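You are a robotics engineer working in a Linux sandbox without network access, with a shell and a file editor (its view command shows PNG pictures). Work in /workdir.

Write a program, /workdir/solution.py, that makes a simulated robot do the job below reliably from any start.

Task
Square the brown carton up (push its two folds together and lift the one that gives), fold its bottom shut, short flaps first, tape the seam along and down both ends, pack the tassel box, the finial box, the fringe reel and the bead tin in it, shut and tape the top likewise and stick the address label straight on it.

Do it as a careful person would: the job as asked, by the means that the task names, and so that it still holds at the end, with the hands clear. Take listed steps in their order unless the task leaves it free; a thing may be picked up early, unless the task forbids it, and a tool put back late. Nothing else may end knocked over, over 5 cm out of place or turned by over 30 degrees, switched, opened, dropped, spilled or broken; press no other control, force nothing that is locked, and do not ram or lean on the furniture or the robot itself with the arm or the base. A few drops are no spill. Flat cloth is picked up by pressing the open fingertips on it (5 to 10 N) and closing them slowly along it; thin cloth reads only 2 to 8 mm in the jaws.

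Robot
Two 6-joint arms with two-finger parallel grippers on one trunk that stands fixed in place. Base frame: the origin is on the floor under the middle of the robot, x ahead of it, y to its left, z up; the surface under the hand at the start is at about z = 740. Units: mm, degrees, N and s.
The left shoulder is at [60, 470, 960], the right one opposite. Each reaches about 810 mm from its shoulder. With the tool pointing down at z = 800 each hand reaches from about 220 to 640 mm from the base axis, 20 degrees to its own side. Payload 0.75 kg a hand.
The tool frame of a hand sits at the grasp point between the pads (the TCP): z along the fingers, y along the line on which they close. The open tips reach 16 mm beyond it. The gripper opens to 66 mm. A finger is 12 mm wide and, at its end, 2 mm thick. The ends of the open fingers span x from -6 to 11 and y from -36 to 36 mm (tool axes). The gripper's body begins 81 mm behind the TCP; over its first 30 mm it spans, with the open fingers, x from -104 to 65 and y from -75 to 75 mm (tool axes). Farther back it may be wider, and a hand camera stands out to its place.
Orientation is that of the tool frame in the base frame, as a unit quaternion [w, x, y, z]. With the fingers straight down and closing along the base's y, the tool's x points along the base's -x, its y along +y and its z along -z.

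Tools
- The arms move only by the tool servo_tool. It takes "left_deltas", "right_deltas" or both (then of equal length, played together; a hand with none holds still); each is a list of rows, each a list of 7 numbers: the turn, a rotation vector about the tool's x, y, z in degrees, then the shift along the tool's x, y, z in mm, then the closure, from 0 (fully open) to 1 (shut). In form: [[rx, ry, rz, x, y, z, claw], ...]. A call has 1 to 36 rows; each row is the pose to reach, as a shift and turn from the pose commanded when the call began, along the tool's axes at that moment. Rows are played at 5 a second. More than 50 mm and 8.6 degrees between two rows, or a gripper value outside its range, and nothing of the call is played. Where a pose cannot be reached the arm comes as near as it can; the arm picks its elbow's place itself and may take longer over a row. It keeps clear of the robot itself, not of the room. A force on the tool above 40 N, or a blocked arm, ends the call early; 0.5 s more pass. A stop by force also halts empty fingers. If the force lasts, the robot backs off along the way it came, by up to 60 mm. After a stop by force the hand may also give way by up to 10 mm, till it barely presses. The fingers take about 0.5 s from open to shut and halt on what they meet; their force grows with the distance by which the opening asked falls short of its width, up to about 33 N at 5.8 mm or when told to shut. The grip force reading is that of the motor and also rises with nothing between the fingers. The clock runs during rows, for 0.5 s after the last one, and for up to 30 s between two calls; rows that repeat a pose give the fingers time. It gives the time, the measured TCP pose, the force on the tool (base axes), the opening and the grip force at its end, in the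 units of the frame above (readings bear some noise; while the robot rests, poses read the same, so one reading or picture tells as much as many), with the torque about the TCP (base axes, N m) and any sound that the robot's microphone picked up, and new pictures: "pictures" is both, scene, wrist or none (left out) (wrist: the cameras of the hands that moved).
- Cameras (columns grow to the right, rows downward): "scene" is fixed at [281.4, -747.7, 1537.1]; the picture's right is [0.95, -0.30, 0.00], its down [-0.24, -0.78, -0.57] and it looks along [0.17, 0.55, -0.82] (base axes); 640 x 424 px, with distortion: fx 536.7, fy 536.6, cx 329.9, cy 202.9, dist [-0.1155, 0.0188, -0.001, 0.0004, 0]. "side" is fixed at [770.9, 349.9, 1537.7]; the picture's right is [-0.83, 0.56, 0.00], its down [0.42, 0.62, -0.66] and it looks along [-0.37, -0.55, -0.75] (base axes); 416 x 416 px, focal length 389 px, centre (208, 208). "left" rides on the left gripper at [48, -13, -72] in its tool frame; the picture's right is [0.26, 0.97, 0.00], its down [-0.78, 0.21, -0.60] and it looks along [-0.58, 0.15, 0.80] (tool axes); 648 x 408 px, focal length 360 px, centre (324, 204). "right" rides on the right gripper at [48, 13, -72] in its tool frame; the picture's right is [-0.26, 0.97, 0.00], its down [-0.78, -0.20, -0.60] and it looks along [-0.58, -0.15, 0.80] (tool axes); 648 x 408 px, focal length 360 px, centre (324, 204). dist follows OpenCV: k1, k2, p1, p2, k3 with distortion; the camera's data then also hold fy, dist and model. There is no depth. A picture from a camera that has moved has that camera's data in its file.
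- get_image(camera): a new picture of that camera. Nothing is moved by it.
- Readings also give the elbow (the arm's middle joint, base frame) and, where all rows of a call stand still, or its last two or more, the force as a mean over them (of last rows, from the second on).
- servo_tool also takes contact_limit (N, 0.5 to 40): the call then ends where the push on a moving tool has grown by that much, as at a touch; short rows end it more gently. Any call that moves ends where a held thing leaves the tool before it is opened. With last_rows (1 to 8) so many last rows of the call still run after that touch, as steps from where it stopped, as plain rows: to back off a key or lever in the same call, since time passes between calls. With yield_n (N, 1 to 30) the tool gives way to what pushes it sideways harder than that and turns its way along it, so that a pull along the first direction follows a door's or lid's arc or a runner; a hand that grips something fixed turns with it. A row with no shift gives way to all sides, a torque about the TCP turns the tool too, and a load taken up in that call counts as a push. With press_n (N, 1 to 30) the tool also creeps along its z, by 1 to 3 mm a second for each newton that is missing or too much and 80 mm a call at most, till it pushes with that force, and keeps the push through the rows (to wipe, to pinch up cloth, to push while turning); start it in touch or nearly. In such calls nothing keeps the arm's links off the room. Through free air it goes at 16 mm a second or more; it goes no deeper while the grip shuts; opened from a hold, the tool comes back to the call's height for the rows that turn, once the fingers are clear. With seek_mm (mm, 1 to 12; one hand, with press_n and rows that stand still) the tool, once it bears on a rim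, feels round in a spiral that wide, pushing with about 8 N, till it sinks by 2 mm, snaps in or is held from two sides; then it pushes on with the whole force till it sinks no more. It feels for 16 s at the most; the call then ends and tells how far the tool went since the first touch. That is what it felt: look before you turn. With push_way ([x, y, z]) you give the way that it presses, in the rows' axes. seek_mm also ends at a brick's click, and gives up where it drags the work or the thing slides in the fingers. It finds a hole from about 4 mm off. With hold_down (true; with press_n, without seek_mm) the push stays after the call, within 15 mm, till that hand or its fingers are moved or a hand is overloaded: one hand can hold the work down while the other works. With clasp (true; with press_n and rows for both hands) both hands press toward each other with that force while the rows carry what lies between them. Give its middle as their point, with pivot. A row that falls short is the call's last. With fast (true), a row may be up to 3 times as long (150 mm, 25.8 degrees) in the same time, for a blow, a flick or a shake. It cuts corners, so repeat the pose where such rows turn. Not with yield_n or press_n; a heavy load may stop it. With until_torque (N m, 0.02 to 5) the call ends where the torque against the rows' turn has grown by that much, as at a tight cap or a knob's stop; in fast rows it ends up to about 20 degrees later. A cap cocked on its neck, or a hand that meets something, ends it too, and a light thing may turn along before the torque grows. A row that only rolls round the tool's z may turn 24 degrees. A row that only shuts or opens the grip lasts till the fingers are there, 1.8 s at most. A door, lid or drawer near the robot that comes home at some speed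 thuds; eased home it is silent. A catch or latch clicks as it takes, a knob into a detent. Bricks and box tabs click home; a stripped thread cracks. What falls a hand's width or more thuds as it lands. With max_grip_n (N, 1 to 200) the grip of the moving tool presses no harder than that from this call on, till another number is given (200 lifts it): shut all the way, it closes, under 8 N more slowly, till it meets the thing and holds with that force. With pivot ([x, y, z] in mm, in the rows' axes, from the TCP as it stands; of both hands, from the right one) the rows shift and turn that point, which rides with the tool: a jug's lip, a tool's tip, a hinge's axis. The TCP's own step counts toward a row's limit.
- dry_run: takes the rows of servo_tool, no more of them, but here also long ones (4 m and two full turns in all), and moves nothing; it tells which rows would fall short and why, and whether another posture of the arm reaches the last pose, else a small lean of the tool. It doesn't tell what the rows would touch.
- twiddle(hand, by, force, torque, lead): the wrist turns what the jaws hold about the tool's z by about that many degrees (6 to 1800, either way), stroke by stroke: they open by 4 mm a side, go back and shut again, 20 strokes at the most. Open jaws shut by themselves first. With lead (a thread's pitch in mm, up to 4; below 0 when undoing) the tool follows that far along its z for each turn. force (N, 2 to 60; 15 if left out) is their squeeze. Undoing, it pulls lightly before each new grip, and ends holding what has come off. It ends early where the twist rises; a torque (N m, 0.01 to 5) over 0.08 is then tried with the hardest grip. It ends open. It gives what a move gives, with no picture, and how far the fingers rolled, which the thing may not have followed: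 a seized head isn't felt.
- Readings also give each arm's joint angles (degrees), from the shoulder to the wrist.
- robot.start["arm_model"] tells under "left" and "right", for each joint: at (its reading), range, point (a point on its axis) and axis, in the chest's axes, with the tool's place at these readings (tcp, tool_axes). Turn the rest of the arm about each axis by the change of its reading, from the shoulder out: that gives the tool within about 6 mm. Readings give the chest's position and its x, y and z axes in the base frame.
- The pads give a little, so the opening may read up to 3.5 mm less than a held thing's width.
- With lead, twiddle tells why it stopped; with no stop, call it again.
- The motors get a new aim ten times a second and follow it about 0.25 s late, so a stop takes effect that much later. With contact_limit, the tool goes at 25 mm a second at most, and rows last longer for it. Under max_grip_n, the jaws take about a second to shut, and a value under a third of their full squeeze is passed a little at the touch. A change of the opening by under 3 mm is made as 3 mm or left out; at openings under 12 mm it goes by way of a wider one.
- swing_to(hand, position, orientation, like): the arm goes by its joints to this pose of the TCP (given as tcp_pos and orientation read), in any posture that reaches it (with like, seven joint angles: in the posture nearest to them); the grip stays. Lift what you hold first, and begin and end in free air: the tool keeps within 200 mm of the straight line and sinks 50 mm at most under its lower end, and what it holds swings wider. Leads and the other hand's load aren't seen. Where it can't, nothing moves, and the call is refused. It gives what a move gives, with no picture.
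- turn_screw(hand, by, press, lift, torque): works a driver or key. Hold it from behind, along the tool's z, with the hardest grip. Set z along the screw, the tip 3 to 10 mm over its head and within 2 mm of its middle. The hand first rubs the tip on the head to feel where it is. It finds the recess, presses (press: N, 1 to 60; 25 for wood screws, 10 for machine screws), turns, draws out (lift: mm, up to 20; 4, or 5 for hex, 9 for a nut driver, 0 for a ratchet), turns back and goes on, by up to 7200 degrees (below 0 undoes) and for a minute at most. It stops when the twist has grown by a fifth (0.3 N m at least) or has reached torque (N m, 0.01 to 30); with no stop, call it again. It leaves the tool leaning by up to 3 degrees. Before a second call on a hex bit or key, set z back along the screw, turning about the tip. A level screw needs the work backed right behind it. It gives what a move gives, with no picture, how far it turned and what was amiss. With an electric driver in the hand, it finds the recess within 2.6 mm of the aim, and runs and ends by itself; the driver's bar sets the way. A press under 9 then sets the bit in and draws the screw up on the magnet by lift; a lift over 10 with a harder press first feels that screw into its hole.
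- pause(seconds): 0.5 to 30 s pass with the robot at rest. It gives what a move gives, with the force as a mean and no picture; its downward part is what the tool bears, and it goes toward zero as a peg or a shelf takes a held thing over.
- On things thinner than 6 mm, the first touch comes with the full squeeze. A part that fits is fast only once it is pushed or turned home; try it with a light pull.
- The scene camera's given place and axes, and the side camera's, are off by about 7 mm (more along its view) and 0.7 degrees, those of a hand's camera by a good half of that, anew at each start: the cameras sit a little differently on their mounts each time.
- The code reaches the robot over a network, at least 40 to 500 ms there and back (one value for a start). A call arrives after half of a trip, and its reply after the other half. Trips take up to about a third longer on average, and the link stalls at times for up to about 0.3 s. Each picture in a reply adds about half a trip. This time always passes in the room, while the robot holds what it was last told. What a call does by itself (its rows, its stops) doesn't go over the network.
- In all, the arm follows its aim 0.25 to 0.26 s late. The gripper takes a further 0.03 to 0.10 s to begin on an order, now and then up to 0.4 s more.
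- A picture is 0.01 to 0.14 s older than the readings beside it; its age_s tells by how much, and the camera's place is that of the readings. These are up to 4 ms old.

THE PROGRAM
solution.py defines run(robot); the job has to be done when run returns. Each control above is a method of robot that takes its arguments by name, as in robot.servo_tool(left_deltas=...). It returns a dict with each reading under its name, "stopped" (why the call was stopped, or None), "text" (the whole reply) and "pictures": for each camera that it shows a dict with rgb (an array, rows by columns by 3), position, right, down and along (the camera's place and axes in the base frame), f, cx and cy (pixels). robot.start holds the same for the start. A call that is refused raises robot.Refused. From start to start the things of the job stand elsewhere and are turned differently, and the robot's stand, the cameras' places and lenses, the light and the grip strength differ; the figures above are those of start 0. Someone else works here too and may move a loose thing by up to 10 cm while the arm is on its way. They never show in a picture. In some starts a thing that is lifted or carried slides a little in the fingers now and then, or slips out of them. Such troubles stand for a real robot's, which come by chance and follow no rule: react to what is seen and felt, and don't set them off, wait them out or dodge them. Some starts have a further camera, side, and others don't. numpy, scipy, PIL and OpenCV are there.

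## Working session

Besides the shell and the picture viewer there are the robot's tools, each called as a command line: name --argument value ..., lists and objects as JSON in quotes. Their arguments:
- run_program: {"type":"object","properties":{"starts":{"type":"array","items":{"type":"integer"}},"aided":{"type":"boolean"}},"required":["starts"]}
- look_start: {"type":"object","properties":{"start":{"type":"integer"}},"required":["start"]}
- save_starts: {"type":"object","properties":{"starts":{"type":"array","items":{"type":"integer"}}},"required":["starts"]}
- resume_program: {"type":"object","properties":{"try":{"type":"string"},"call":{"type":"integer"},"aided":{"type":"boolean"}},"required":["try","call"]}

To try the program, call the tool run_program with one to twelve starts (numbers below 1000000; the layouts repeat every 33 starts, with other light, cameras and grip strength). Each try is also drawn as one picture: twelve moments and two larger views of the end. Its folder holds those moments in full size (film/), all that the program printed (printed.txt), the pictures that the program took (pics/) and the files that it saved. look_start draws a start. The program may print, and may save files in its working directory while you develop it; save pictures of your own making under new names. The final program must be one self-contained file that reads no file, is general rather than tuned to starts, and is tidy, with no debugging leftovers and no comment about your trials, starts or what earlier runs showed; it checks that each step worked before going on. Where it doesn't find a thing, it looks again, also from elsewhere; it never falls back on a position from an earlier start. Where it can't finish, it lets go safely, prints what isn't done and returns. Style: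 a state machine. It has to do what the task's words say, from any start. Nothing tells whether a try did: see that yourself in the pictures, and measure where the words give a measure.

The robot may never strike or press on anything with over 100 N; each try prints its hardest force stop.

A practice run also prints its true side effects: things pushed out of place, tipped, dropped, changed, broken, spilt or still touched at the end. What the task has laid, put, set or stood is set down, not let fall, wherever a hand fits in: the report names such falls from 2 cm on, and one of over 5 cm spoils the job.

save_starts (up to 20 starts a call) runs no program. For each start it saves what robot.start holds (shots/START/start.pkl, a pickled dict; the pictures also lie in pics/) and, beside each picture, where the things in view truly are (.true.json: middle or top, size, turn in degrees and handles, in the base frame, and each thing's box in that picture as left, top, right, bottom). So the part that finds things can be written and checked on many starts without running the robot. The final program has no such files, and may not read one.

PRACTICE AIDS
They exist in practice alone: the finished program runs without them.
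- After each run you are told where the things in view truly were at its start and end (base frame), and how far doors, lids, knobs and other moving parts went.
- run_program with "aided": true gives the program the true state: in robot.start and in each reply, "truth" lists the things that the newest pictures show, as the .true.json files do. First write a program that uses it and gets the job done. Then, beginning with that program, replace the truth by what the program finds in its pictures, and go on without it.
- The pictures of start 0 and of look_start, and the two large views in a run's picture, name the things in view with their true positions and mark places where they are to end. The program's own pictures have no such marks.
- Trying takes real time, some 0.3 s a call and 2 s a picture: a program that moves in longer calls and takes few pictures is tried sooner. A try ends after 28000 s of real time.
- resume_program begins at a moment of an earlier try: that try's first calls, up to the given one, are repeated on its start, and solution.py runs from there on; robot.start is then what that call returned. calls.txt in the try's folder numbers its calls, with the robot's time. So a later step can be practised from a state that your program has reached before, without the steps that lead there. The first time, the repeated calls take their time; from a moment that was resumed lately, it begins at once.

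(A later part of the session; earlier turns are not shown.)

run_program --starts '[244,245,246,247,248,249,250,251,252,253,254,255]'

```text
start 244: the program ran to its end; ended at 870 s after 364 calls; force stops 0; side effects: none; picture: runs/103_start244/film.png
truly, at the start (base frame, mm): brown carton middle [443.0, -169.0, 742.0], turned -89.0 degrees; tassel box middle [393.0, 243.0, 755.0], turned -72.0 degrees; brown carton inside top [398.0, -169.0, 828.0], turned -89.0 degrees; finial box middle [361.0, 32.0, 757.0], turned -76.0 degrees; fringe reel middle [445.0, 4.0, 759.0], turned -127.0 degrees; bead tin middle [447.0, 101.0, 757.0], turned -93.0 degrees; address label middle [576.0, 50.0, 815.0], turned -71.0 degrees; brown carton front bottom flap middle [349.0, -170.0, 742.0], turned to 0.0 degrees (shut 90.0, open 0.0); brown carton left bottom flap middle [352.0, -135.0, 749.0], turned to 0.0 degrees (shut 90.0, open 0.0); brown carton left wall middle [442.0, -134.0, 749.0], turned to 2.0 degrees (shut 90.0, open 0.0); brown carton back bottom flap middle [351.0, -340.0, 752.0], turned to 0.0 degrees (shut 90.0, open 0.0); brown carton back wall middle [444.0, -339.0, 752.0], turned to 178.0 degrees (shut 90.0, open 0.0); brown carton left top flap middle [532.0, -133.0, 749.0], turned to 0.0 degrees (shut 90.0, open 0.0); brown carton front top flap middle [536.0, -168.0, 742.0], turned to 0.0 degrees (shut 90.0, open 0.0); brown carton back top flap middle [538.0, -338.0, 752.0], turned to 0.0 degrees (shut 90.0, open 0.0); label feeder middle [601.0, 58.0, 777.0], turned -71.0 degrees
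truly, at the end (base frame, mm): brown carton middle [451.0, -93.0, 792.0], turned -43.0 degrees; tassel box middle [419.0, -128.0, 762.0], turned -46.0 degrees; brown carton inside top [392.0, -156.0, 748.0], turned -43.0 degrees; finial box middle [364.0, -185.0, 763.0], turned -44.0 degrees; fringe reel middle [421.0, -122.0, 796.0], turned -122.0 degrees; bead tin middle [365.0, -182.0, 797.0], turned -90.0 degrees; address label middle [410.0, -117.0, 845.0], turned -133.0 degrees; brown carton right top flap middle [449.0, -207.0, 839.0], turned to 90.0 degrees (shut 90.0, open 0.0); brown carton back top flap middle [359.0, -185.0, 843.0], turned to 90.3 degrees (shut 90.0, open 0.0); brown carton back wall middle [330.0, -217.0, 792.0], turned to 88.6 degrees (shut 90.0, open 0.0); brown carton right wall middle [479.0, -238.0, 792.0], turned to 91.4 degrees (shut 90.0, open 0.0); red tape gun middle [532.0, -611.0, 769.0], turned 23.0 degrees; brown carton front top flap middle [422.0, -124.0, 843.0], turned to 90.3 degrees (shut 90.0, open 0.0); brown carton left top flap middle [332.0, -102.0, 838.0], turned to 91.5 degrees (shut 90.0, open 0.0); brown carton back bottom flap middle [359.0, -185.0, 742.0], turned to 90.0 degrees (shut 90.0, open 0.0)
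truly, parts that move: brown carton front bottom flap turns from 90 (shut) to 0 (open) degrees: 0 at the start, 0 to 90.3 on the way, 90 at the end; brown carton left bottom flap turns from 90 (shut) to 0 (open) degrees: 0 at the start, 0 to 167.6 on the way, 89.7 at the end; brown carton left wall turns from 90 (shut) to 0 (open) degrees: 2 at the start, 2 to 135 on the way, 91.4 at the end; brown carton back bottom flap turns from 90 (shut) to 0 (open) degrees: 0 at the start, 0 to 90.3 on the way, 90 at the end; brown carton back wall turns from 90 (shut) to 0 (open) degrees: 178 at the start, 45 to 178 on the way, 88.6 at the end; brown carton left top flap turns from 90 (shut) to 0 (open) degrees: 0 at the start, 0 to 167.3 on the way, 91.5 at the end; brown carton front top flap turns from 90 (shut) to 0 (open) degrees: 0 at the start, 0 to 90.3 on the way, 90.3 at the end; brown carton back top flap turns from 90 (shut) to 0 (open) degrees: 0 at the start, -2.8 to 90.3 on the way, 90.3 at the end
The job is done.

start 245: the program ran to its end; ended at 944 s after 418 calls; force stops 0; side effects: none; picture: runs/103_start245/film.png
truly, at the start (base frame, mm): brown carton middle [402.0, -228.0, 742.0], turned -81.0 degrees; tassel box middle [303.0, -23.0, 755.0], turned -83.0 degrees; brown carton inside top [358.0, -236.0, 828.0], turned -81.0 degrees; finial box middle [299.0, 90.0, 757.0], turned -127.0 degrees; fringe reel middle [419.0, -32.0, 759.0], turned 16.0 degrees; bead tin middle [392.0, 109.0, 757.0], turned -77.0 degrees; address label middle [541.0, 40.0, 815.0], turned -122.0 degrees; brown carton back wall middle [430.0, -396.0, 752.0], turned to 178.0 degrees (shut 90.0, open 0.0); brown carton back top flap middle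 [522.0, -381.0, 752.0], turned to 0.0 degrees (shut 90.0, open 0.0); brown carton back bottom flap middle [337.0, -411.0, 752.0], turned to 0.0 degrees (shut 90.0, open 0.0); brown carton left wall middle [396.0, -194.0, 749.0], turned to 2.0 degrees (shut 90.0, open 0.0); brown carton front top flap middle [495.0, -213.0, 742.0], turned to 0.0 degrees (shut 90.0, open 0.0); brown carton left top flap middle [485.0, -179.0, 749.0], turned to 0.0 degrees (shut 90.0, open 0.0); brown carton front bottom flap middle [310.0, -244.0, 742.0], turned to 0.0 degrees (shut 90.0, open 0.0); brown carton left bottom flap middle [308.0, -208.0, 749.0], turned to 0.0 degrees (shut 90.0, open 0.0); label feeder middle [563.0, 26.0, 777.0], turned -122.0 degrees
truly, at the end (base frame, mm): brown carton middle [465.0, -103.0, 792.0], turned -43.0 degrees; tassel box middle [428.0, -138.0, 762.0], turned -44.0 degrees; brown carton inside top [405.0, -166.0, 748.0], turned -43.0 degrees; finial box middle [380.0, -194.0, 763.0], turned -42.0 degrees; fringe reel middle [437.0, -130.0, 796.0], turned 30.0 degrees; bead tin middle [378.0, -193.0, 797.0], turned -75.0 degrees; address label middle [424.0, -127.0, 845.0], turned -132.0 degrees; brown carton right top flap middle [462.0, -218.0, 839.0], turned to 90.0 degrees (shut 90.0, open 0.0); brown carton back top flap middle [373.0, -196.0, 843.0], turned to 90.2 degrees (shut 90.0, open 0.0); red tape gun middle [491.0, -587.0, 769.0], turned 28.0 degrees; brown carton back wall middle [343.0, -227.0, 792.0], turned to 89.0 degrees (shut 90.0, open 0.0); brown carton right wall middle [493.0, -248.0, 792.0], turned to 91.0 degrees (shut 90.0, open 0.0); brown carton front top flap middle [435.0, -134.0, 843.0], turned to 90.3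 degrees (shut 90.0, open 0.0); brown carton left top flap middle [346.0, -112.0, 839.0], turned to 90.8 degrees (shut 90.0, open 0.0); brown carton back bottom flap middle [373.0, -196.0, 742.0], turned to 90.0 degrees (shut 90.0, open 0.0)
truly, parts that move: brown carton back wall turns from 90 (shut) to 0 (open) degrees: 178 at the start, 45 to 178 on the way, 89 at the end; brown carton back top flap turns from 90 (shut) to 0 (open) degrees: 0 at the start, -2.5 to 90.3 on the way, 90.2 at the end; brown carton back bottom flap turns from 90 (shut) to 0 (open) degrees: 0 at the start, 0 to 90.3 on the way, 90 at the end; brown carton left wall turns from 90 (shut) to 0 (open) degrees: 2 at the start, 2 to 135 on the way, 91 at the end; brown carton front top flap turns from 90 (shut) to 0 (open) degrees: 0 at the start, 0 to 90.3 on the way, 90.3 at the end; brown carton left top flap turns from 90 (shut) to 0 (open) degrees: 0 at the start, 0 to 166.7 on the way, 90.8 at the end; brown carton front bottom flap turns from 90 (shut) to 0 (open) degrees: 0 at the start, 0 to 90.3 on the way, 90 at the end; brown carton left bottom flap turns from 90 (shut) to 0 (open) degrees: 0 at the start, 0 to 167.6 on the way, 89.7 at the end
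The job is done.

start 246: the program ran to its end; ended at 1108 s after 475 calls; force stops 0; side effects: none; picture: runs/103_start246/film.png
truly, at the start (base frame, mm): brown carton middle [516.0, -202.0, 742.0], turned -85.0 degrees; tassel box middle [286.0, 12.0, 755.0], turned 88.0 degrees; brown carton inside top [472.0, -206.0, 828.0], turned -85.0 degrees; finial box middle [379.0, 65.0, 757.0], turned 19.0 degrees; fringe reel middle [445.0, -22.0, 759.0], turned -8.0 degrees; bead tin middle [445.0, 197.0, 757.0], turned -27.0 degrees; address label middle [573.0, 31.0, 815.0], turned -83.0 degrees; brown carton left bottom flap middle [424.0, -175.0, 749.0], turned to 0.0 degrees (shut 90.0, open 0.0); brown carton front bottom flap middle [423.0, -210.0, 742.0], turned to 0.0 degrees (shut 90.0, open 0.0); brown carton left wall middle [513.0, -167.0, 749.0], turned to 2.0 degrees (shut 90.0, open 0.0); brown carton back bottom flap middle [437.0, -380.0, 752.0], turned to 0.0 degrees (shut 90.0, open 0.0); brown carton back wall middle [531.0, -372.0, 752.0], turned to 178.0 degrees (shut 90.0, open 0.0); brown carton left top flap middle [603.0, -160.0, 749.0], turned to 0.0 degrees (shut 90.0, open 0.0); brown carton front top flap middle [610.0, -195.0, 742.0], turned to 0.0 degrees (shut 90.0, open 0.0); label feeder middle [599.0, 34.0, 777.0], turned -83.0 degrees; brown carton back top flap middle [624.0, -364.0, 752.0], turned to 0.0 degrees (shut 90.0, open 0.0)
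truly, at the end (base frame, mm): brown carton middle [451.0, -99.0, 792.0], turned -46.0 degrees; tassel box middle [418.0, -132.0, 762.0], turned 127.0 degrees; brown carton inside top [389.0, -159.0, 748.0], turned -46.0 degrees; finial box middle [361.0, -186.0, 763.0], turned -46.0 degrees; fringe reel middle [420.0, -124.0, 796.0], turned -64.0 degrees; bead tin middle [359.0, -185.0, 797.0], turned -43.0 degrees; address label middle [410.0, -123.0, 845.0], turned -135.0 degrees; brown carton right top flap middle [444.0, -214.0, 839.0], turned to 90.0 degrees (shut 90.0, open 0.0); brown carton back top flap middle [355.0, -187.0, 843.0], turned to 90.3 degrees (shut 90.0, open 0.0); brown carton back wall middle [325.0, -218.0, 792.0], turned to 88.8 degrees (shut 90.0, open 0.0); brown carton right wall middle [473.0, -245.0, 792.0], turned to 91.2 degrees (shut 90.0, open 0.0); red tape gun middle [509.0, -637.0, 769.0], turned 8.0 degrees; brown carton front top flap middle [420.0, -129.0, 843.0], turned to 90.3 degrees (shut 90.0, open 0.0); brown carton left top flap middle [332.0, -103.0, 838.0], turned to 91.3 degrees (shut 90.0, open 0.0); brown carton back bottom flap middle [355.0, -187.0, 742.0], turned to 90.0 degrees (shut 90.0, open 0.0)
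truly, parts that move: brown carton left bottom flap turns from 90 (shut) to 0 (open) degrees: 0 at the start, 0 to 167.3 on the way, 89.7 at the end; brown carton front bottom flap turns from 90 (shut) to 0 (open) degrees: 0 at the start, 0 to 90.3 on the way, 90 at the end; brown carton left wall turns from 90 (shut) to 0 (open) degrees: 2 at the start, 2 to 135 on the way, 91.2 at the end; brown carton back bottom flap turns from 90 (shut) to 0 (open) degrees: 0 at the start, 0 to 90.3 on the way, 90 at the end; brown carton back wall turns from 90 (shut) to 0 (open) degrees: 178 at the start, 45 to 178 on the way, 88.8 at the end; brown carton left top flap turns from 90 (shut) to 0 (open) degrees: 0 at the start, 0 to 167.3 on the way, 91.3 at the end; brown carton front top flap turns from 90 (shut) to 0 (open) degrees: 0 at the start, 0 to 90.3 on the way, 90.3 at the end; brown carton back top flap turns from 90 (shut) to 0 (open) degrees: 0 at the start, -4.6 to 90.3 on the way, 90.3 at the end
The job is done.

start 247: the program ran to its end; ended at 800 s after 357 calls; force stops 0; side effects: none; picture: runs/103_start247/film.png
truly, at the start (base frame, mm): brown carton middle [361.0, -197.0, 742.0], turned -76.0 degrees; tassel box middle [317.0, 7.0, 755.0], turned 57.0 degrees; brown carton inside top [318.0, -208.0, 828.0], turned -76.0 degrees; finial box middle [318.0, 140.0, 757.0], turned -17.0 degrees; fringe reel middle [426.0, 39.0, 759.0], turned -143.0 degrees; bead tin middle [419.0, 237.0, 757.0], turned -19.0 degrees; address label middle [559.0, 98.0, 815.0], turned -79.0 degrees; brown carton left wall middle [353.0, -163.0, 749.0], turned to 2.0 degrees (shut 90.0, open 0.0); brown carton left top flap middle [440.0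, -141.0, 749.0], turned to 0.0 degrees (shut 90.0, open 0.0); brown carton left bottom flap middle [265.0, -185.0, 749.0], turned to 0.0 degrees (shut 90.0, open 0.0); brown carton front top flap middle [452.0, -175.0, 742.0], turned to 0.0 degrees (shut 90.0, open 0.0); brown carton front bottom flap middle [270.0, -220.0, 742.0], turned to 0.0 degrees (shut 90.0, open 0.0); brown carton back wall middle [402.0, -362.0, 752.0], turned to 178.0 degrees (shut 90.0, open 0.0); brown carton back top flap middle [493.0, -339.0, 752.0], turned to 0.0 degrees (shut 90.0, open 0.0); brown carton back bottom flap middle [311.0, -385.0, 752.0], turned to 0.0 degrees (shut 90.0, open 0.0); label feeder middle [584.0, 103.0, 777.0], turned -79.0 degrees
truly, at the end (base frame, mm): brown carton middle [455.0, -103.0, 792.0], turned -45.0 degrees; tassel box middle [418.0, -136.0, 762.0], turned 134.0 degrees; brown carton inside top [393.0, -164.0, 748.0], turned -45.0 degrees; finial box middle [365.0, -191.0, 763.0], turned -45.0 degrees; fringe reel middle [426.0, -128.0, 796.0], turned -144.0 degrees; bead tin middle [366.0, -187.0, 797.0], turned -20.0 degrees; address label middle [414.0, -126.0, 845.0], turned -135.0 degrees; brown carton right top flap middle [448.0, -217.0, 839.0], turned to 90.0 degrees (shut 90.0, open 0.0); brown carton back top flap middle [360.0, -192.0, 843.0], turned to 90.2 degrees (shut 90.0, open 0.0); brown carton back wall middle [329.0, -222.0, 792.0], turned to 88.8 degrees (shut 90.0, open 0.0); brown carton right wall middle [478.0, -249.0, 792.0], turned to 91.2 degrees (shut 90.0, open 0.0); red tape gun middle [504.0, -593.0, 769.0], turned 7.0 degrees; brown carton front top flap middle [424.0, -133.0, 843.0], turned to 90.3 degrees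 (shut 90.0, open 0.0); brown carton left top flap middle [336.0, -107.0, 838.0], turned to 90.9 degrees (shut 90.0, open 0.0); brown carton back bottom flap middle [360.0, -192.0, 742.0], turned to 90.0 degrees (shut 90.0, open 0.0); label feeder middle [584.0, 103.0, 777.0], turned -79.0 degrees
truly, parts that move: brown carton left wall turns from 90 (shut) to 0 (open) degrees: 2 at the start, 2 to 135 on the way, 91.2 at the end; brown carton left top flap turns from 90 (shut) to 0 (open) degrees: 0 at the start, 0 to 167.1 on the way, 90.9 at the end; brown carton left bottom flap turns from 90 (shut) to 0 (open) degrees: 0 at the start, 0 to 167.6 on the way, 89.7 at the end; brown carton front top flap turns from 90 (shut) to 0 (open) degrees: 0 at the start, 0 to 90.3 on the way, 90.3 at the end; brown carton front bottom flap turns from 90 (shut) to 0 (open) degrees: 0 at the start, 0 to 90.3 on the way, 90 at the end; brown carton back wall turns from 90 (shut) to 0 (open) degrees: 178 at the start, 45 to 178 on the way, 88.8 at the end; brown carton back top flap turns from 90 (shut) to 0 (open) degrees: 0 at the start, -4.1 to 90.3 on the way, 90.2 at the end; brown carton back bottom flap turns from 90 (shut) to 0 (open) degrees: 0 at the start, 0 to 90.3 on the way, 90 at the end
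The job is done.

start 248: the program ran to its end; ended at 824 s after 331 calls; force stops 0; side effects: none; picture: runs/103_start248/film.png
truly, at the start (base frame, mm): brown carton middle [425.0, -108.0, 742.0], turned -88.0 degrees; tassel box middle [306.0, 80.0, 755.0], turned -57.0 degrees; brown carton inside top [381.0, -110.0, 828.0], turned -88.0 degrees; finial box middle [469.0, 182.0, 757.0], turned -80.0 degrees; fringe reel middle [482.0, 82.0, 759.0], turned 108.0 degrees; bead tin middle [311.0, 283.0, 757.0], turned -62.0 degrees; address label middle [579.0, 127.0, 815.0], turned -79.0 degrees; brown carton back bottom flap middle [338.0, -281.0, 752.0], turned to 0.0 degrees (shut 90.0, open 0.0); brown carton front bottom flap middle [332.0, -112.0, 742.0], turned to 0.0 degrees (shut 90.0, open 0.0); brown carton back wall middle [432.0, -278.0, 752.0], turned to 178.0 degrees (shut 90.0, open 0.0); brown carton left bottom flap middle [334.0, -76.0, 749.0], turned to 0.0 degrees (shut 90.0, open 0.0); brown carton left wall middle [424.0, -73.0, 749.0], turned to 2.0 degrees (shut 90.0, open 0.0); brown carton back top flap middle [526.0, -274.0, 752.0], turned to 0.0 degrees (shut 90.0, open 0.0); brown carton front top flap middle [519.0, -104.0, 742.0], turned to 0.0 degrees (shut 90.0, open 0.0); brown carton left top flap middle [514.0, -69.0, 749.0], turned to 0.0 degrees (shut 90.0, open 0.0); label feeder middle [605.0, 132.0, 777.0], turned -79.0 degrees
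truly, at the end (base frame, mm): brown carton middle [449.0, -92.0, 792.0], turned -48.0 degrees; tassel box middle [416.0, -120.0, 762.0], turned -47.0 degrees; brown carton inside top [384.0, -150.0, 748.0], turned -48.0 degrees; finial box middle [354.0, -175.0, 763.0], turned -48.0 degrees; fringe reel middle [417.0, -117.0, 796.0], turned 106.0 degrees; bead tin middle [350.0, -172.0, 797.0], turned -125.0 degrees; address label middle [406.0, -113.0, 845.0], turned -138.0 degrees; brown carton right top flap middle [435.0, -206.0, 839.0], turned to 90.0 degrees (shut 90.0, open 0.0); brown carton back top flap middle [348.0, -176.0, 843.0], turned to 90.3 degrees (shut 90.0, open 0.0); brown carton right wall middle [463.0, -240.0, 792.0], turned to 91.5 degrees (shut 90.0, open 0.0); brown carton back wall middle [316.0, -204.0, 792.0], turned to 88.5 degrees (shut 90.0, open 0.0); red tape gun middle [535.0, -541.0, 769.0], turned -16.0 degrees; brown carton front top flap middle [417.0, -121.0, 843.0], turned to 90.3 degrees (shut 90.0, open 0.0); brown carton left top flap middle [329.0, -90.0, 838.0], turned to 91.8 degrees (shut 90.0, open 0.0); brown carton back bottom flap middle [348.0, -176.0, 742.0], turned to 90.0 degrees (shut 90.0, open 0.0); label feeder middle [605.0, 132.0, 777.0], turned -79.0 degrees
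truly, parts that move: brown carton back bottom flap turns from 90 (shut) to 0 (open) degrees: 0 at the start, 0 to 90.3 on the way, 90 at the end; brown carton front bottom flap turns from 90 (shut) to 0 (open) degrees: 0 at the start, 0 to 90.3 on the way, 90 at the end; brown carton back wall turns from 90 (shut) to 0 (open) degrees: 178 at the start, 45 to 178 on the way, 88.5 at the end; brown carton left bottom flap turns from 90 (shut) to 0 (open) degrees: 0 at the start, 0 to 167.6 on the way, 89.7 at the end; brown carton left wall turns from 90 (shut) to 0 (open) degrees: 2 at the start, 2 to 135 on the way, 91.5 at the end; brown carton back top flap turns from 90 (shut) to 0 (open) degrees: 0 at the start, -4.3 to 90.3 on the way, 90.3 at the end; brown carton front top flap turns from 90 (shut) to 0 (open) degrees: 0 at the start, 0 to 90.3 on the way, 90.3 at the end; brown carton left top flap turns from 90 (shut) to 0 (open) degrees: 0 at the start, 0 to 167.1 on the way, 91.8 at the end
The job is done.

start 249: the program ran to its end; ended at 888 s after 365 calls; force stops 0; side effects: none; picture: runs/103_start249/film.png
truly, at the start (base frame, mm): brown carton middle [435.0, -115.0, 742.0], turned -90.0 degrees; tassel box middle [305.0, 103.0, 755.0], turned 165.0 degrees; brown carton inside top [390.0, -115.0, 828.0], turned -90.0 degrees; finial box middle [437.0, 223.0, 757.0], turned -154.0 degrees; fringe reel middle [431.0, 52.0, 759.0], turned 13.0 degrees; bead tin middle [343.0, 252.0, 757.0], turned -142.0 degrees; address label middle [540.0, 130.0, 815.0], turned -90.0 degrees; brown carton back bottom flap middle [341.0, -285.0, 752.0], turned to 0.0 degrees (shut 90.0, open 0.0); brown carton front bottom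 flap middle [341.0, -115.0, 742.0], turned to 0.0 degrees (shut 90.0, open 0.0); brown carton back wall middle [435.0, -285.0, 752.0], turned to 178.0 degrees (shut 90.0, open 0.0); brown carton left bottom flap middle [345.0, -80.0, 749.0], turned to 0.0 degrees (shut 90.0, open 0.0); brown carton left wall middle [435.0, -80.0, 749.0], turned to 2.0 degrees (shut 90.0, open 0.0); brown carton right bottom flap middle [345.0, -320.0, 745.0], turned to -0.0 degrees (shut 90.0, open 0.0); brown carton right wall middle [435.0, -320.0, 745.0], turned to 2.0 degrees (shut 90.0, open 0.0); brown carton back top flap middle [529.0, -285.0, 752.0], turned to 0.0 degrees (shut 90.0, open 0.0); brown carton front top flap middle [529.0, -115.0, 742.0], turned to 0.0 degrees (shut 90.0, open 0.0)
truly, at the end (base frame, mm): brown carton middle [457.0, -93.0, 792.0], turned -42.0 degrees; tassel box middle [426.0, -130.0, 762.0], turned 135.0 degrees; brown carton inside top [398.0, -157.0, 748.0], turned -42.0 degrees; finial box middle [371.0, -187.0, 763.0], turned 140.0 degrees; fringe reel middle [429.0, -125.0, 796.0], turned 16.0 degrees; bead tin middle [370.0, -185.0, 797.0], turned -177.0 degrees; address label middle [415.0, -120.0, 845.0], turned -132.0 degrees; red tape gun middle [471.0, -532.0, 769.0], turned 5.0 degrees; brown carton right top flap middle [456.0, -208.0, 839.0], turned to 90.0 degrees (shut 90.0, open 0.0); brown carton back top flap middle [366.0, -186.0, 843.0], turned to 90.3 degrees (shut 90.0, open 0.0); brown carton back wall middle [337.0, -218.0, 792.0], turned to 88.6 degrees (shut 90.0, open 0.0); brown carton right wall middle [487.0, -238.0, 792.0], turned to 91.4 degrees (shut 90.0, open 0.0); brown carton front top flap middle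 [428.0, -125.0, 843.0], turned to 90.3 degrees (shut 90.0, open 0.0); label feeder middle [566.0, 130.0, 777.0], turned -90.0 degrees; brown carton right bottom flap middle [456.0, -208.0, 745.0], turned to 89.7 degrees (shut 90.0, open 0.0); brown carton left top flap middle [338.0, -103.0, 838.0], turned to 91.5 degrees (shut 90.0, open 0.0)
truly, parts that move: brown carton back bottom flap turns from 90 (shut) to 0 (open) degrees: 0 at the start, 0 to 90.3 on the way, 90 at the end; brown carton front bottom flap turns from 90 (shut) to 0 (open) degrees: 0 at the start, 0 to 90.3 on the way, 90 at the end; brown carton back wall turns from 90 (shut) to 0 (open) degrees: 178 at the start, 45 to 178 on the way, 88.6 at the end; brown carton left bottom flap turns from 90 (shut) to 0 (open) degrees: 0 at the start, 0 to 167.6 on the way, 89.7 at the end; brown carton left wall turns from 90 (shut) to 0 (open) degrees: 2 at the start, 2 to 135 on the way, 91.4 at the end; brown carton right bottom flap turns from 90 (shut) to 0 (open) degrees: -0 at the start, -0 to 158.6 on the way, 89.7 at the end; brown carton right wall turns from 90 (shut) to 0 (open) degrees: 2 at the start, 2 to 135 on the way, 91.4 at the end; brown carton back top flap turns from 90 (shut) to 0 (open) degrees: 0 at the start, -4.5 to 90.3 on the way, 90.3 at the end
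pack: the left hand has lost what it held
The job is done.

start 250: the program ran to its end; ended at 931 s after 366 calls; force stops 0; side effects: none; picture: runs/103_start250/film.png
truly, at the start (base frame, mm): brown carton middle [414.0, -144.0, 742.0], turned -70.0 degrees; tassel box middle [308.0, 151.0, 755.0], turned 73.0 degrees; brown carton inside top [372.0, -159.0, 828.0], turned -70.0 degrees; finial box middle [297.0, 273.0, 757.0], turned 95.0 degrees; fringe reel middle [405.0, 111.0, 759.0], turned 97.0 degrees; bead tin middle [457.0, 207.0, 757.0], turned -106.0 degrees; address label middle [568.0, 132.0, 815.0], turned -108.0 degrees; brown carton left bottom flap middle [318.0, -141.0, 749.0], turned to 0.0 degrees (shut 90.0, open 0.0); brown carton front bottom flap middle [326.0, -176.0, 742.0], turned to 0.0 degrees (shut 90.0, open 0.0); brown carton left wall middle [402.0, -111.0, 749.0], turned to 2.0 degrees (shut 90.0, open 0.0); brown carton left top flap middle [487.0, -80.0, 749.0], turned to 0.0 degrees (shut 90.0, open 0.0); brown carton back bottom flap middle [384.0, -335.0, 752.0], turned to 0.0 degrees (shut 90.0, open 0.0); brown carton front top flap middle [503.0, -112.0, 742.0], turned to 0.0 degrees (shut 90.0, open 0.0); label feeder middle [593.0, 124.0, 777.0], turned -108.0 degrees; brown carton back wall middle [472.0, -303.0, 752.0], turned to 178.0 degrees (shut 90.0, open 0.0); brown carton right bottom flap middle [400.0, -367.0, 745.0], turned to -0.0 degrees (shut 90.0, open 0.0)
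truly, at the end (base frame, mm): brown carton middle [448.0, -103.0, 792.0], turned -45.0 degrees; tassel box middle [424.0, -128.0, 762.0], turned 131.0 degrees; brown carton inside top [387.0, -164.0, 748.0], turned -45.0 degrees; finial box middle [358.0, -190.0, 763.0], turned 134.0 degrees; fringe reel middle [420.0, -130.0, 796.0], turned 125.0 degrees; bead tin middle [354.0, -187.0, 797.0], turned -120.0 degrees; address label middle [403.0, -127.0, 845.0], turned -135.0 degrees; red tape gun middle [443.0, -529.0, 769.0], turned 6.0 degrees; brown carton right top flap middle [442.0, -217.0, 839.0], turned to 90.2 degrees (shut 90.0, open 0.0); brown carton back top flap middle [353.0, -192.0, 843.0], turned to 90.3 degrees (shut 90.0, open 0.0); brown carton back wall middle [323.0, -223.0, 792.0], turned to 88.5 degrees (shut 90.0, open 0.0); brown carton right wall middle [472.0, -249.0, 792.0], turned to 91.5 degrees (shut 90.0, open 0.0); brown carton front top flap middle [418.0, -133.0, 843.0], turned to 90.3 degrees (shut 90.0, open 0.0); brown carton right bottom flap middle [442.0, -217.0, 745.0], turned to 89.7 degrees (shut 90.0, open 0.0); brown carton left top flap middle [329.0, -108.0, 838.0], turned to 92.0 degrees (shut 90.0, open 0.0); brown carton back bottom flap middle [353.0, -192.0, 742.0], turned to 90.0 degrees (shut 90.0, open 0.0)
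truly, parts that move: brown carton left bottom flap turns from 90 (shut) to 0 (open) degrees: 0 at the start, 0 to 167.3 on the way, 89.7 at the end; brown carton front bottom flap turns from 90 (shut) to 0 (open) degrees: 0 at the start, 0 to 90.3 on the way, 90 at the end; brown carton left wall turns from 90 (shut) to 0 (open) degrees: 2 at the start, 2 to 135 on the way, 91.5 at the end; brown carton left top flap turns from 90 (shut) to 0 (open) degrees: 0 at the start, 0 to 167.4 on the way, 92 at the end; brown carton back bottom flap turns from 90 (shut) to 0 (open) degrees: 0 at the start, 0 to 90.3 on the way, 90 at the end; brown carton front top flap turns from 90 (shut) to 0 (open) degrees: 0 at the start, 0 to 90.3 on the way, 90.3 at the end; brown carton back wall turns from 90 (shut) to 0 (open) degrees: 178 at the start, 45 to 178 on the way, 88.5 at the end; brown carton right bottom flap turns from 90 (shut) to 0 (open) degrees: -0 at the start, -0 to 158.4 on the way, 89.7 at the end
put_gun_back: the right hand has lost what it held
The job is done.

start 251: the program ran to its end; ended at 872 s after 346 calls; force stops 0; side effects: none; picture: runs/103_start251/film.png
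truly, at the start (base frame, mm): brown carton middle [394.0, -109.0, 742.0], turned -94.0 degrees; tassel box middle [310.0, 131.0, 755.0], turned 99.0 degrees; brown carton inside top [349.0, -106.0, 828.0], turned -94.0 degrees; finial box middle [355.0, 305.0, 757.0], turned 37.0 degrees; fringe reel middle [401.0, 105.0, 759.0], turned -123.0 degrees; bead tin middle [222.0, 140.0, 757.0], turned 107.0 degrees; address label middle [522.0, 163.0, 815.0], turned -76.0 degrees; brown carton left bottom flap middle [306.0, -68.0, 749.0], turned to 0.0 degrees (shut 90.0, open 0.0); brown carton front bottom flap middle [300.0, -103.0, 742.0], turned to 0.0 degrees (shut 90.0, open 0.0); brown carton left wall middle [396.0, -74.0, 749.0], turned to 2.0 degrees (shut 90.0, open 0.0); brown carton back bottom flap middle [289.0, -272.0, 752.0], turned to 0.0 degrees (shut 90.0, open 0.0); brown carton left top flap middle [485.0, -79.0, 749.0], turned to 0.0 degrees (shut 90.0, open 0.0); brown carton back wall middle [383.0, -278.0, 752.0], turned to 178.0 degrees (shut 90.0, open 0.0); brown carton front top flap middle [487.0, -114.0, 742.0], turned to 0.0 degrees (shut 90.0, open 0.0); brown carton right bottom flap middle [291.0, -308.0, 745.0], turned to -0.0 degrees (shut 90.0, open 0.0); brown carton right wall middle [381.0, -313.0, 745.0], turned to 2.0 degrees (shut 90.0, open 0.0)
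truly, at the end (base frame, mm): brown carton middle [444.0, -84.0, 792.0], turned -43.0 degrees; tassel box middle [417.0, -116.0, 762.0], turned 131.0 degrees; brown carton inside top [385.0, -148.0, 748.0], turned -43.0 degrees; finial box middle [357.0, -175.0, 763.0], turned -43.0 degrees; fringe reel middle [417.0, -112.0, 796.0], turned -121.0 degrees; bead tin middle [355.0, -171.0, 797.0], turned -129.0 degrees; address label middle [399.0, -112.0, 845.0], turned -133.0 degrees; red tape gun middle [409.0, -496.0, 769.0], turned 27.0 degrees; brown carton right top flap middle [442.0, -199.0, 839.0], turned to 90.0 degrees (shut 90.0, open 0.0); brown carton back top flap middle [352.0, -176.0, 843.0], turned to 90.3 degrees (shut 90.0, open 0.0); brown carton back wall middle [322.0, -208.0, 792.0], turned to 88.3 degrees (shut 90.0, open 0.0); brown carton right wall middle [472.0, -229.0, 792.0], turned to 91.7 degrees (shut 90.0, open 0.0); label feeder middle [548.0, 169.0, 777.0], turned -76.0 degrees; brown carton front top flap middle [415.0, -116.0, 843.0], turned to 90.3 degrees (shut 90.0, open 0.0); brown carton right bottom flap middle [442.0, -199.0, 745.0], turned to 89.7 degrees (shut 90.0, open 0.0); brown carton left top flap middle [325.0, -93.0, 838.0], turned to 91.9 degrees (shut 90.0, open 0.0)
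truly, parts that move: brown carton left bottom flap turns from 90 (shut) to 0 (open) degrees: 0 at the start, 0 to 167.3 on the way, 89.7 at the end; brown carton front bottom flap turns from 90 (shut) to 0 (open) degrees: 0 at the start, 0 to 90.3 on the way, 90 at the end; brown carton left wall turns from 90 (shut) to 0 (open) degrees: 2 at the start, 2 to 135 on the way, 91.7 at the end; brown carton back bottom flap turns from 90 (shut) to 0 (open) degrees: 0 at the start, 0 to 90.3 on the way, 90 at the end; brown carton left top flap turns from 90 (shut) to 0 (open) degrees: 0 at the start, 0 to 167.1 on the way, 91.9 at the end; brown carton back wall turns from 90 (shut) to 0 (open) degrees: 178 at the start, 45 to 178 on the way, 88.3 at the end; brown carton front top flap turns from 90 (shut) to 0 (open) degrees: 0 at the start, 0 to 90.3 on the way, 90.3 at the end; brown carton right bottom flap turns from 90 (shut) to 0 (open) degrees: -0 at the start, -0 to 159.2 on the way, 89.7 at the end
The job is done.

start 252: the program ran to its end; ended at 779 s after 347 calls; force stops 0; side effects: none; picture: runs/103_start252/film.png
truly, at the start (base frame, mm): brown carton middle [438.0, -93.0, 742.0], turned -85.0 degrees; tassel box middle [400.0, 105.0, 755.0], turned -61.0 degrees; brown carton inside top [394.0, -97.0, 828.0], turned -85.0 degrees; finial box middle [382.0, 303.0, 757.0], turned -83.0 degrees; fringe reel middle [528.0, 102.0, 759.0], turned -174.0 degrees; bead tin middle [486.0, 220.0, 757.0], turned 124.0 degrees; address label middle [598.0, 219.0, 815.0], turned -76.0 degrees; brown carton left bottom flap middle [345.0, -66.0, 749.0], turned to 0.0 degrees (shut 90.0, open 0.0); brown carton front bottom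 flap middle [345.0, -102.0, 742.0], turned to 0.0 degrees (shut 90.0, open 0.0); brown carton left wall middle [435.0, -58.0, 749.0], turned to 2.0 degrees (shut 90.0, open 0.0); brown carton back bottom flap middle [361.0, -271.0, 752.0], turned to 0.0 degrees (shut 90.0, open 0.0); brown carton back wall middle [454.0, -262.0, 752.0], turned to 178.0 degrees (shut 90.0, open 0.0); brown carton left top flap middle [525.0, -49.0, 749.0], turned to 0.0 degrees (shut 90.0, open 0.0); brown carton right bottom flap middle [368.0, -305.0, 745.0], turned to -0.0 degrees (shut 90.0, open 0.0); brown carton front top flap middle [532.0, -84.0, 742.0], turned to 0.0 degrees (shut 90.0, open 0.0); label feeder middle [624.0, 226.0, 777.0], turned -76.0 degrees
truly, at the end (base frame, mm): brown carton middle [434.0, -23.0, 792.0], turned -57.0 degrees; tassel box middle [389.0, -50.0, 762.0], turned -57.0 degrees; brown carton inside top [362.0, -71.0, 748.0], turned -57.0 degrees; finial box middle [382.0, 303.0, 757.0], turned -83.0 degrees; fringe reel middle [479.0, 130.0, 759.0], turned 171.0 degrees; bead tin middle [486.0, 220.0, 757.0], turned 124.0 degrees; address label middle [598.0, 219.0, 815.0], turned -76.0 degrees; brown carton right top flap middle [427.0, -170.0, 882.0], turned to -0.0 degrees (shut 90.0, open 0.0); brown carton back top flap middle [286.0, -113.0, 886.0], turned to 0.2 degrees (shut 90.0, open 0.0); brown carton right wall middle [427.0, -170.0, 792.0], turned to 92.1 degrees (shut 90.0, open 0.0); red tape gun middle [546.0, -457.0, 769.0], turned 14.0 degrees; brown carton back wall middle [286.0, -113.0, 792.0], turned to 87.9 degrees (shut 90.0, open 0.0); brown carton right bottom flap middle [404.0, -133.0, 746.0], turned to 90.0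 degrees (shut 90.0, open 0.0); brown carton left top flap middle [293.0, 34.0, 882.0], turned to -0.0 degrees (shut 90.0, open 0.0); brown carton front top flap middle [433.0, -23.0, 886.0], turned to 0.9 degrees (shut 90.0, open 0.0); brown carton back bottom flap middle [322.0, -89.0, 742.0], turned to 90.2 degrees (shut 90.0, open 0.0)
truly, parts that move: brown carton left bottom flap turns from 90 (shut) to 0 (open) degrees: 0 at the start, 0 to 167.7 on the way, 90 at the end; brown carton front bottom flap turns from 90 (shut) to 0 (open) degrees: 0 at the start, 0 to 90.3 on the way, 90.2 at the end; brown carton left wall turns from 90 (shut) to 0 (open) degrees: 2 at the start, 2 to 135 on the way, 92.1 at the end; brown carton back bottom flap turns from 90 (shut) to 0 (open) degrees: 0 at the start, 0 to 90.3 on the way, 90.2 at the end; brown carton back wall turns from 90 (shut) to 0 (open) degrees: 178 at the start, 45 to 178 on the way, 87.9 at the end; brown carton left top flap turns from 90 (shut) to 0 (open) degrees: 0 at the start, 0 to 0 on the way, -0 at the end; brown carton right bottom flap turns from 90 (shut) to 0 (open) degrees: -0 at the start, -0 to 159.6 on the way, 90 at the end; brown carton front top flap turns from 90 (shut) to 0 (open) degrees: 0 at the start, -0.2 to 3.7 on the way, 0.9 at the end
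pack: the finial box is nowhere to be seen
pack: the finial box is nowhere to be seen
pack: the finial box is nowhere to be seen
pack: the finial box is nowhere to be seen
pack: the finial box is nowhere to be seen
Not done: the job from the step 'pack' at the carton's top on (cannot pack the finial box).

start 253: the program ran to its end; ended at 944 s after 379 calls; force stops 0; side effects: none; picture: runs/103_start253/film.png
truly, at the start (base frame, mm): brown carton middle [488.0, -203.0, 742.0], turned -90.0 degrees; tassel box middle [344.0, 185.0, 755.0], turned -87.0 degrees; brown carton inside top [444.0, -203.0, 828.0], turned -90.0 degrees; finial box middle [306.0, -26.0, 757.0], turned -134.0 degrees; fringe reel middle [427.0, 154.0, 759.0], turned 146.0 degrees; bead tin middle [440.0, -11.0, 757.0], turned -25.0 degrees; address label middle [552.0, 68.0, 815.0], turned -64.0 degrees; brown carton left bottom flap middle [398.0, -168.0, 749.0], turned to 0.0 degrees (shut 90.0, open 0.0); brown carton front bottom flap middle [394.0, -204.0, 742.0], turned to 0.0 degrees (shut 90.0, open 0.0); brown carton left wall middle [488.0, -168.0, 749.0], turned to 2.0 degrees (shut 90.0, open 0.0); brown carton back bottom flap middle [395.0, -373.0, 752.0], turned to 0.0 degrees (shut 90.0, open 0.0); brown carton back wall middle [489.0, -373.0, 752.0], turned to 178.0 degrees (shut 90.0, open 0.0); brown carton right bottom flap middle [399.0, -409.0, 745.0], turned to -0.0 degrees (shut 90.0, open 0.0); brown carton left top flap middle [578.0, -168.0, 749.0], turned to 0.0 degrees (shut 90.0, open 0.0); brown carton front top flap middle [582.0, -203.0, 742.0], turned to 0.0 degrees (shut 90.0, open 0.0); brown carton back top flap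 middle [582.0, -373.0, 752.0], turned to 0.0 degrees (shut 90.0, open 0.0)
truly, at the end (base frame, mm): brown carton middle [455.0, -142.0, 792.0], turned -48.0 degrees; tassel box middle [430.0, -168.0, 762.0], turned -55.0 degrees; brown carton inside top [390.0, -200.0, 748.0], turned -48.0 degrees; finial box middle [362.0, -222.0, 763.0], turned -48.0 degrees; fringe reel middle [426.0, -167.0, 796.0], turned 142.0 degrees; bead tin middle [360.0, -221.0, 797.0], turned -30.0 degrees; address label middle [412.0, -161.0, 845.0], turned -139.0 degrees; red tape gun middle [455.0, -561.0, 769.0], turned -8.0 degrees; brown carton right top flap middle [441.0, -256.0, 839.0], turned to 90.0 degrees (shut 90.0, open 0.0); brown carton back top flap middle [354.0, -225.0, 843.0], turned to 90.3 degrees (shut 90.0, open 0.0); brown carton right wall middle [469.0, -289.0, 792.0], turned to 91.5 degrees (shut 90.0, open 0.0); brown carton back wall middle [322.0, -254.0, 792.0], turned to 88.5 degrees (shut 90.0, open 0.0); brown carton front top flap middle [423.0, -171.0, 843.0], turned to 90.3 degrees (shut 90.0, open 0.0); brown carton left top flap middle [335.0, -140.0, 838.0], turned to 91.6 degrees (shut 90.0, open 0.0); brown carton back bottom flap middle [354.0, -225.0, 742.0], turned to 90.0 degrees (shut 90.0, open 0.0)
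truly, parts that move: brown carton left bottom flap turns from 90 (shut) to 0 (open) degrees: 0 at the start, 0 to 167.3 on the way, 89.7 at the end; brown carton front bottom flap turns from 90 (shut) to 0 (open) degrees: 0 at the start, 0 to 90.3 on the way, 90 at the end; brown carton left wall turns from 90 (shut) to 0 (open) degrees: 2 at the start, 2 to 135 on the way, 91.5 at the end; brown carton back bottom flap turns from 90 (shut) to 0 (open) degrees: 0 at the start, 0 to 90.3 on the way, 90 at the end; brown carton back wall turns from 90 (shut) to 0 (open) degrees: 178 at the start, 45 to 178 on the way, 88.5 at the end; brown carton right bottom flap turns from 90 (shut) to 0 (open) degrees: -0 at the start, -0 to 159.3 on the way, 89.7 at the end; brown carton left top flap turns from 90 (shut) to 0 (open) degrees: 0 at the start, 0 to 167 on the way, 91.6 at the end; brown carton front top flap turns from 90 (shut) to 0 (open) degrees: 0 at the start, 0 to 90.3 on the way, 90.3 at the end
The job is done.

start 254: the program ran to its end; ended at 872 s after 365 calls; force stops 0; side effects: none; picture: runs/103_start254/film.png
truly, at the start (base frame, mm): brown carton middle [497.0, -246.0, 742.0], turned -117.0 degrees; tassel box middle [335.0, -30.0, 755.0], turned -139.0 degrees; brown carton inside top [457.0, -226.0, 828.0], turned -117.0 degrees; finial box middle [332.0, 206.0, 757.0], turned 67.0 degrees; fringe reel middle [471.0, -45.0, 759.0], turned -33.0 degrees; bead tin middle [544.0, 176.0, 757.0], turned 83.0 degrees; address label middle [597.0, 9.0, 815.0], turned -109.0 degrees; brown carton front bottom flap middle [413.0, -204.0, 742.0], turned to 0.0 degrees (shut 90.0, open 0.0); brown carton left bottom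 flap middle [432.0, -175.0, 749.0], turned to 0.0 degrees (shut 90.0, open 0.0); brown carton back bottom flap middle [336.0, -356.0, 752.0], turned to 0.0 degrees (shut 90.0, open 0.0); brown carton left wall middle [512.0, -215.0, 749.0], turned to 2.0 degrees (shut 90.0, open 0.0); brown carton right bottom flap middle [324.0, -389.0, 745.0], turned to -0.0 degrees (shut 90.0, open 0.0); brown carton back wall middle [420.0, -398.0, 752.0], turned to 178.0 degrees (shut 90.0, open 0.0); brown carton right wall middle [404.0, -430.0, 745.0], turned to 2.0 degrees (shut 90.0, open 0.0); brown carton left top flap middle [593.0, -255.0, 749.0], turned to 0.0 degrees (shut 90.0, open 0.0); brown carton front top flap middle [580.0, -289.0, 742.0], turned to 0.0 degrees (shut 90.0, open 0.0)
truly, at the end (base frame, mm): brown carton middle [452.0, -95.0, 792.0], turned -43.0 degrees; tassel box middle [425.0, -124.0, 762.0], turned -48.0 degrees; finial box middle [365.0, -186.0, 763.0], turned -44.0 degrees; fringe reel middle [424.0, -122.0, 796.0], turned -2.0 degrees; bead tin middle [366.0, -183.0, 797.0], turned 69.0 degrees; address label middle [411.0, -120.0, 845.0], turned -133.0 degrees; brown carton right top flap middle [451.0, -209.0, 839.0], turned to 90.0 degrees (shut 90.0, open 0.0); brown carton back top flap middle [361.0, -187.0, 843.0], turned to 90.3 degrees (shut 90.0, open 0.0); brown carton back wall middle [331.0, -219.0, 792.0], turned to 88.5 degrees (shut 90.0, open 0.0); brown carton right wall middle [481.0, -240.0, 792.0], turned to 91.5 degrees (shut 90.0, open 0.0); brown carton front top flap middle [423.0, -126.0, 843.0], turned to 90.3 degrees (shut 90.0, open 0.0); red tape gun middle [500.0, -671.0, 769.0], turned 13.0 degrees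; brown carton left top flap middle [333.0, -104.0, 838.0], turned to 91.7 degrees (shut 90.0, open 0.0); brown carton back bottom flap middle [361.0, -187.0, 742.0], turned to 90.0 degrees (shut 90.0, open 0.0)
truly, parts that move: brown carton front bottom flap turns from 90 (shut) to 0 (open) degrees: 0 at the start, 0 to 90.3 on the way, 90 at the end; brown carton left bottom flap turns from 90 (shut) to 0 (open) degrees: 0 at the start, 0 to 167.3 on the way, 89.7 at the end; brown carton back bottom flap turns from 90 (shut) to 0 (open) degrees: 0 at the start, 0 to 90.3 on the way, 90 at the end; brown carton left wall turns from 90 (shut) to 0 (open) degrees: 2 at the start, 2 to 135 on the way, 91.5 at the end; brown carton right bottom flap turns from 90 (shut) to 0 (open) degrees: -0 at the start, -0 to 159.2 on the way, 89.7 at the end; brown carton back wall turns from 90 (shut) to 0 (open) degrees: 178 at the start, 45 to 178 on the way, 88.5 at the end; brown carton right wall turns from 90 (shut) to 0 (open) degrees: 2 at the start, 2 to 135 on the way, 91.5 at the end; brown carton left top flap turns from 90 (shut) to 0 (open) degrees: 0 at the start, 0 to 167.7 on the way, 91.7 at the end
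The job is done.

start 255: the program ran to its end; ended at 951 s after 427 calls; force stops 0; side effects: none; picture: runs/103_start255/film.png
truly, at the start (base frame, mm): brown carton middle [428.0, -124.0, 742.0], turned -53.0 degrees; tassel box middle [323.0, 69.0, 755.0], turned -7.0 degrees; brown carton inside top [392.0, -151.0, 828.0], turned -53.0 degrees; finial box middle [342.0, 225.0, 757.0], turned -44.0 degrees; fringe reel middle [454.0, 134.0, 759.0], turned 110.0 degrees; bead tin middle [508.0, 231.0, 757.0], turned 77.0 degrees; address label middle [566.0, 109.0, 815.0], turned -112.0 degrees; brown carton left bottom flap middle [334.0, -150.0, 749.0], turned to 0.0 degrees (shut 90.0, open 0.0); brown carton front bottom flap middle [352.0, -180.0, 742.0], turned to 0.0 degrees (shut 90.0, open 0.0); brown carton left wall middle [407.0, -96.0, 749.0], turned to 2.0 degrees (shut 90.0, open 0.0); brown carton back bottom flap middle [454.0, -317.0, 752.0], turned to 0.0 degrees (shut 90.0, open 0.0); brown carton back wall middle [529.0, -260.0, 752.0], turned to 178.0 degrees (shut 90.0, open 0.0); brown carton left top flap middle [479.0, -42.0, 749.0], turned to 0.0 degrees (shut 90.0, open 0.0); brown carton front top flap middle [503.0, -68.0, 742.0], turned to 0.0 degrees (shut 90.0, open 0.0); brown carton right bottom flap middle [478.0, -342.0, 745.0], turned to -0.0 degrees (shut 90.0, open 0.0); brown carton right wall middle [550.0, -289.0, 745.0], turned to 2.0 degrees (shut 90.0, open 0.0)
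truly, at the end (base frame, mm): brown carton middle [445.0, -94.0, 792.0], turned -49.0 degrees; tassel box middle [408.0, -126.0, 762.0], turned -50.0 degrees; brown carton inside top [380.0, -151.0, 748.0], turned -49.0 degrees; finial box middle [351.0, -176.0, 763.0], turned -50.0 degrees; fringe reel middle [416.0, -120.0, 796.0], turned 86.0 degrees; bead tin middle [349.0, -172.0, 797.0], turned 57.0 degrees; address label middle [403.0, -116.0, 845.0], turned -139.0 degrees; brown carton right top flap middle [431.0, -208.0, 839.0], turned to 90.0 degrees (shut 90.0, open 0.0); brown carton back top flap middle [344.0, -177.0, 843.0], turned to 90.3 degrees (shut 90.0, open 0.0); brown carton right wall middle [459.0, -241.0, 792.0], turned to 91.3 degrees (shut 90.0, open 0.0); brown carton back wall middle [312.0, -205.0, 792.0], turned to 88.7 degrees (shut 90.0, open 0.0); red tape gun middle [518.0, -497.0, 769.0], turned 11.0 degrees; brown carton front top flap middle [413.0, -123.0, 843.0], turned to 90.3 degrees (shut 90.0, open 0.0); brown carton left top flap middle [326.0, -91.0, 838.0], turned to 91.3 degrees (shut 90.0, open 0.0); brown carton back bottom flap middle [344.0, -177.0, 742.0], turned to 90.0 degrees (shut 90.0, open 0.0)
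truly, parts that move: brown carton left bottom flap turns from 90 (shut) to 0 (open) degrees: 0 at the start, 0 to 167.7 on the way, 89.7 at the end; brown carton front bottom flap turns from 90 (shut) to 0 (open) degrees: 0 at the start, 0 to 90.3 on the way, 90 at the end; brown carton left wall turns from 90 (shut) to 0 (open) degrees: 2 at the start, 2 to 135 on the way, 91.3 at the end; brown carton back bottom flap turns from 90 (shut) to 0 (open) degrees: 0 at the start, 0 to 90.3 on the way, 90 at the end; brown carton back wall turns from 90 (shut) to 0 (open) degrees: 178 at the start, 45 to 178 on the way, 88.7 at the end; brown carton left top flap turns from 90 (shut) to 0 (open) degrees: 0 at the start, 0 to 167.5 on the way, 91.3 at the end; brown carton front top flap turns from 90 (shut) to 0 (open) degrees: 0 at the start, 0 to 90.3 on the way, 90.3 at the end; brown carton right bottom flap turns from 90 (shut) to 0 (open) degrees: -0 at the start, -0 to 159.7 on the way, 89.7 at the end
tape: the right hand has lost what it held
The job is done.
```

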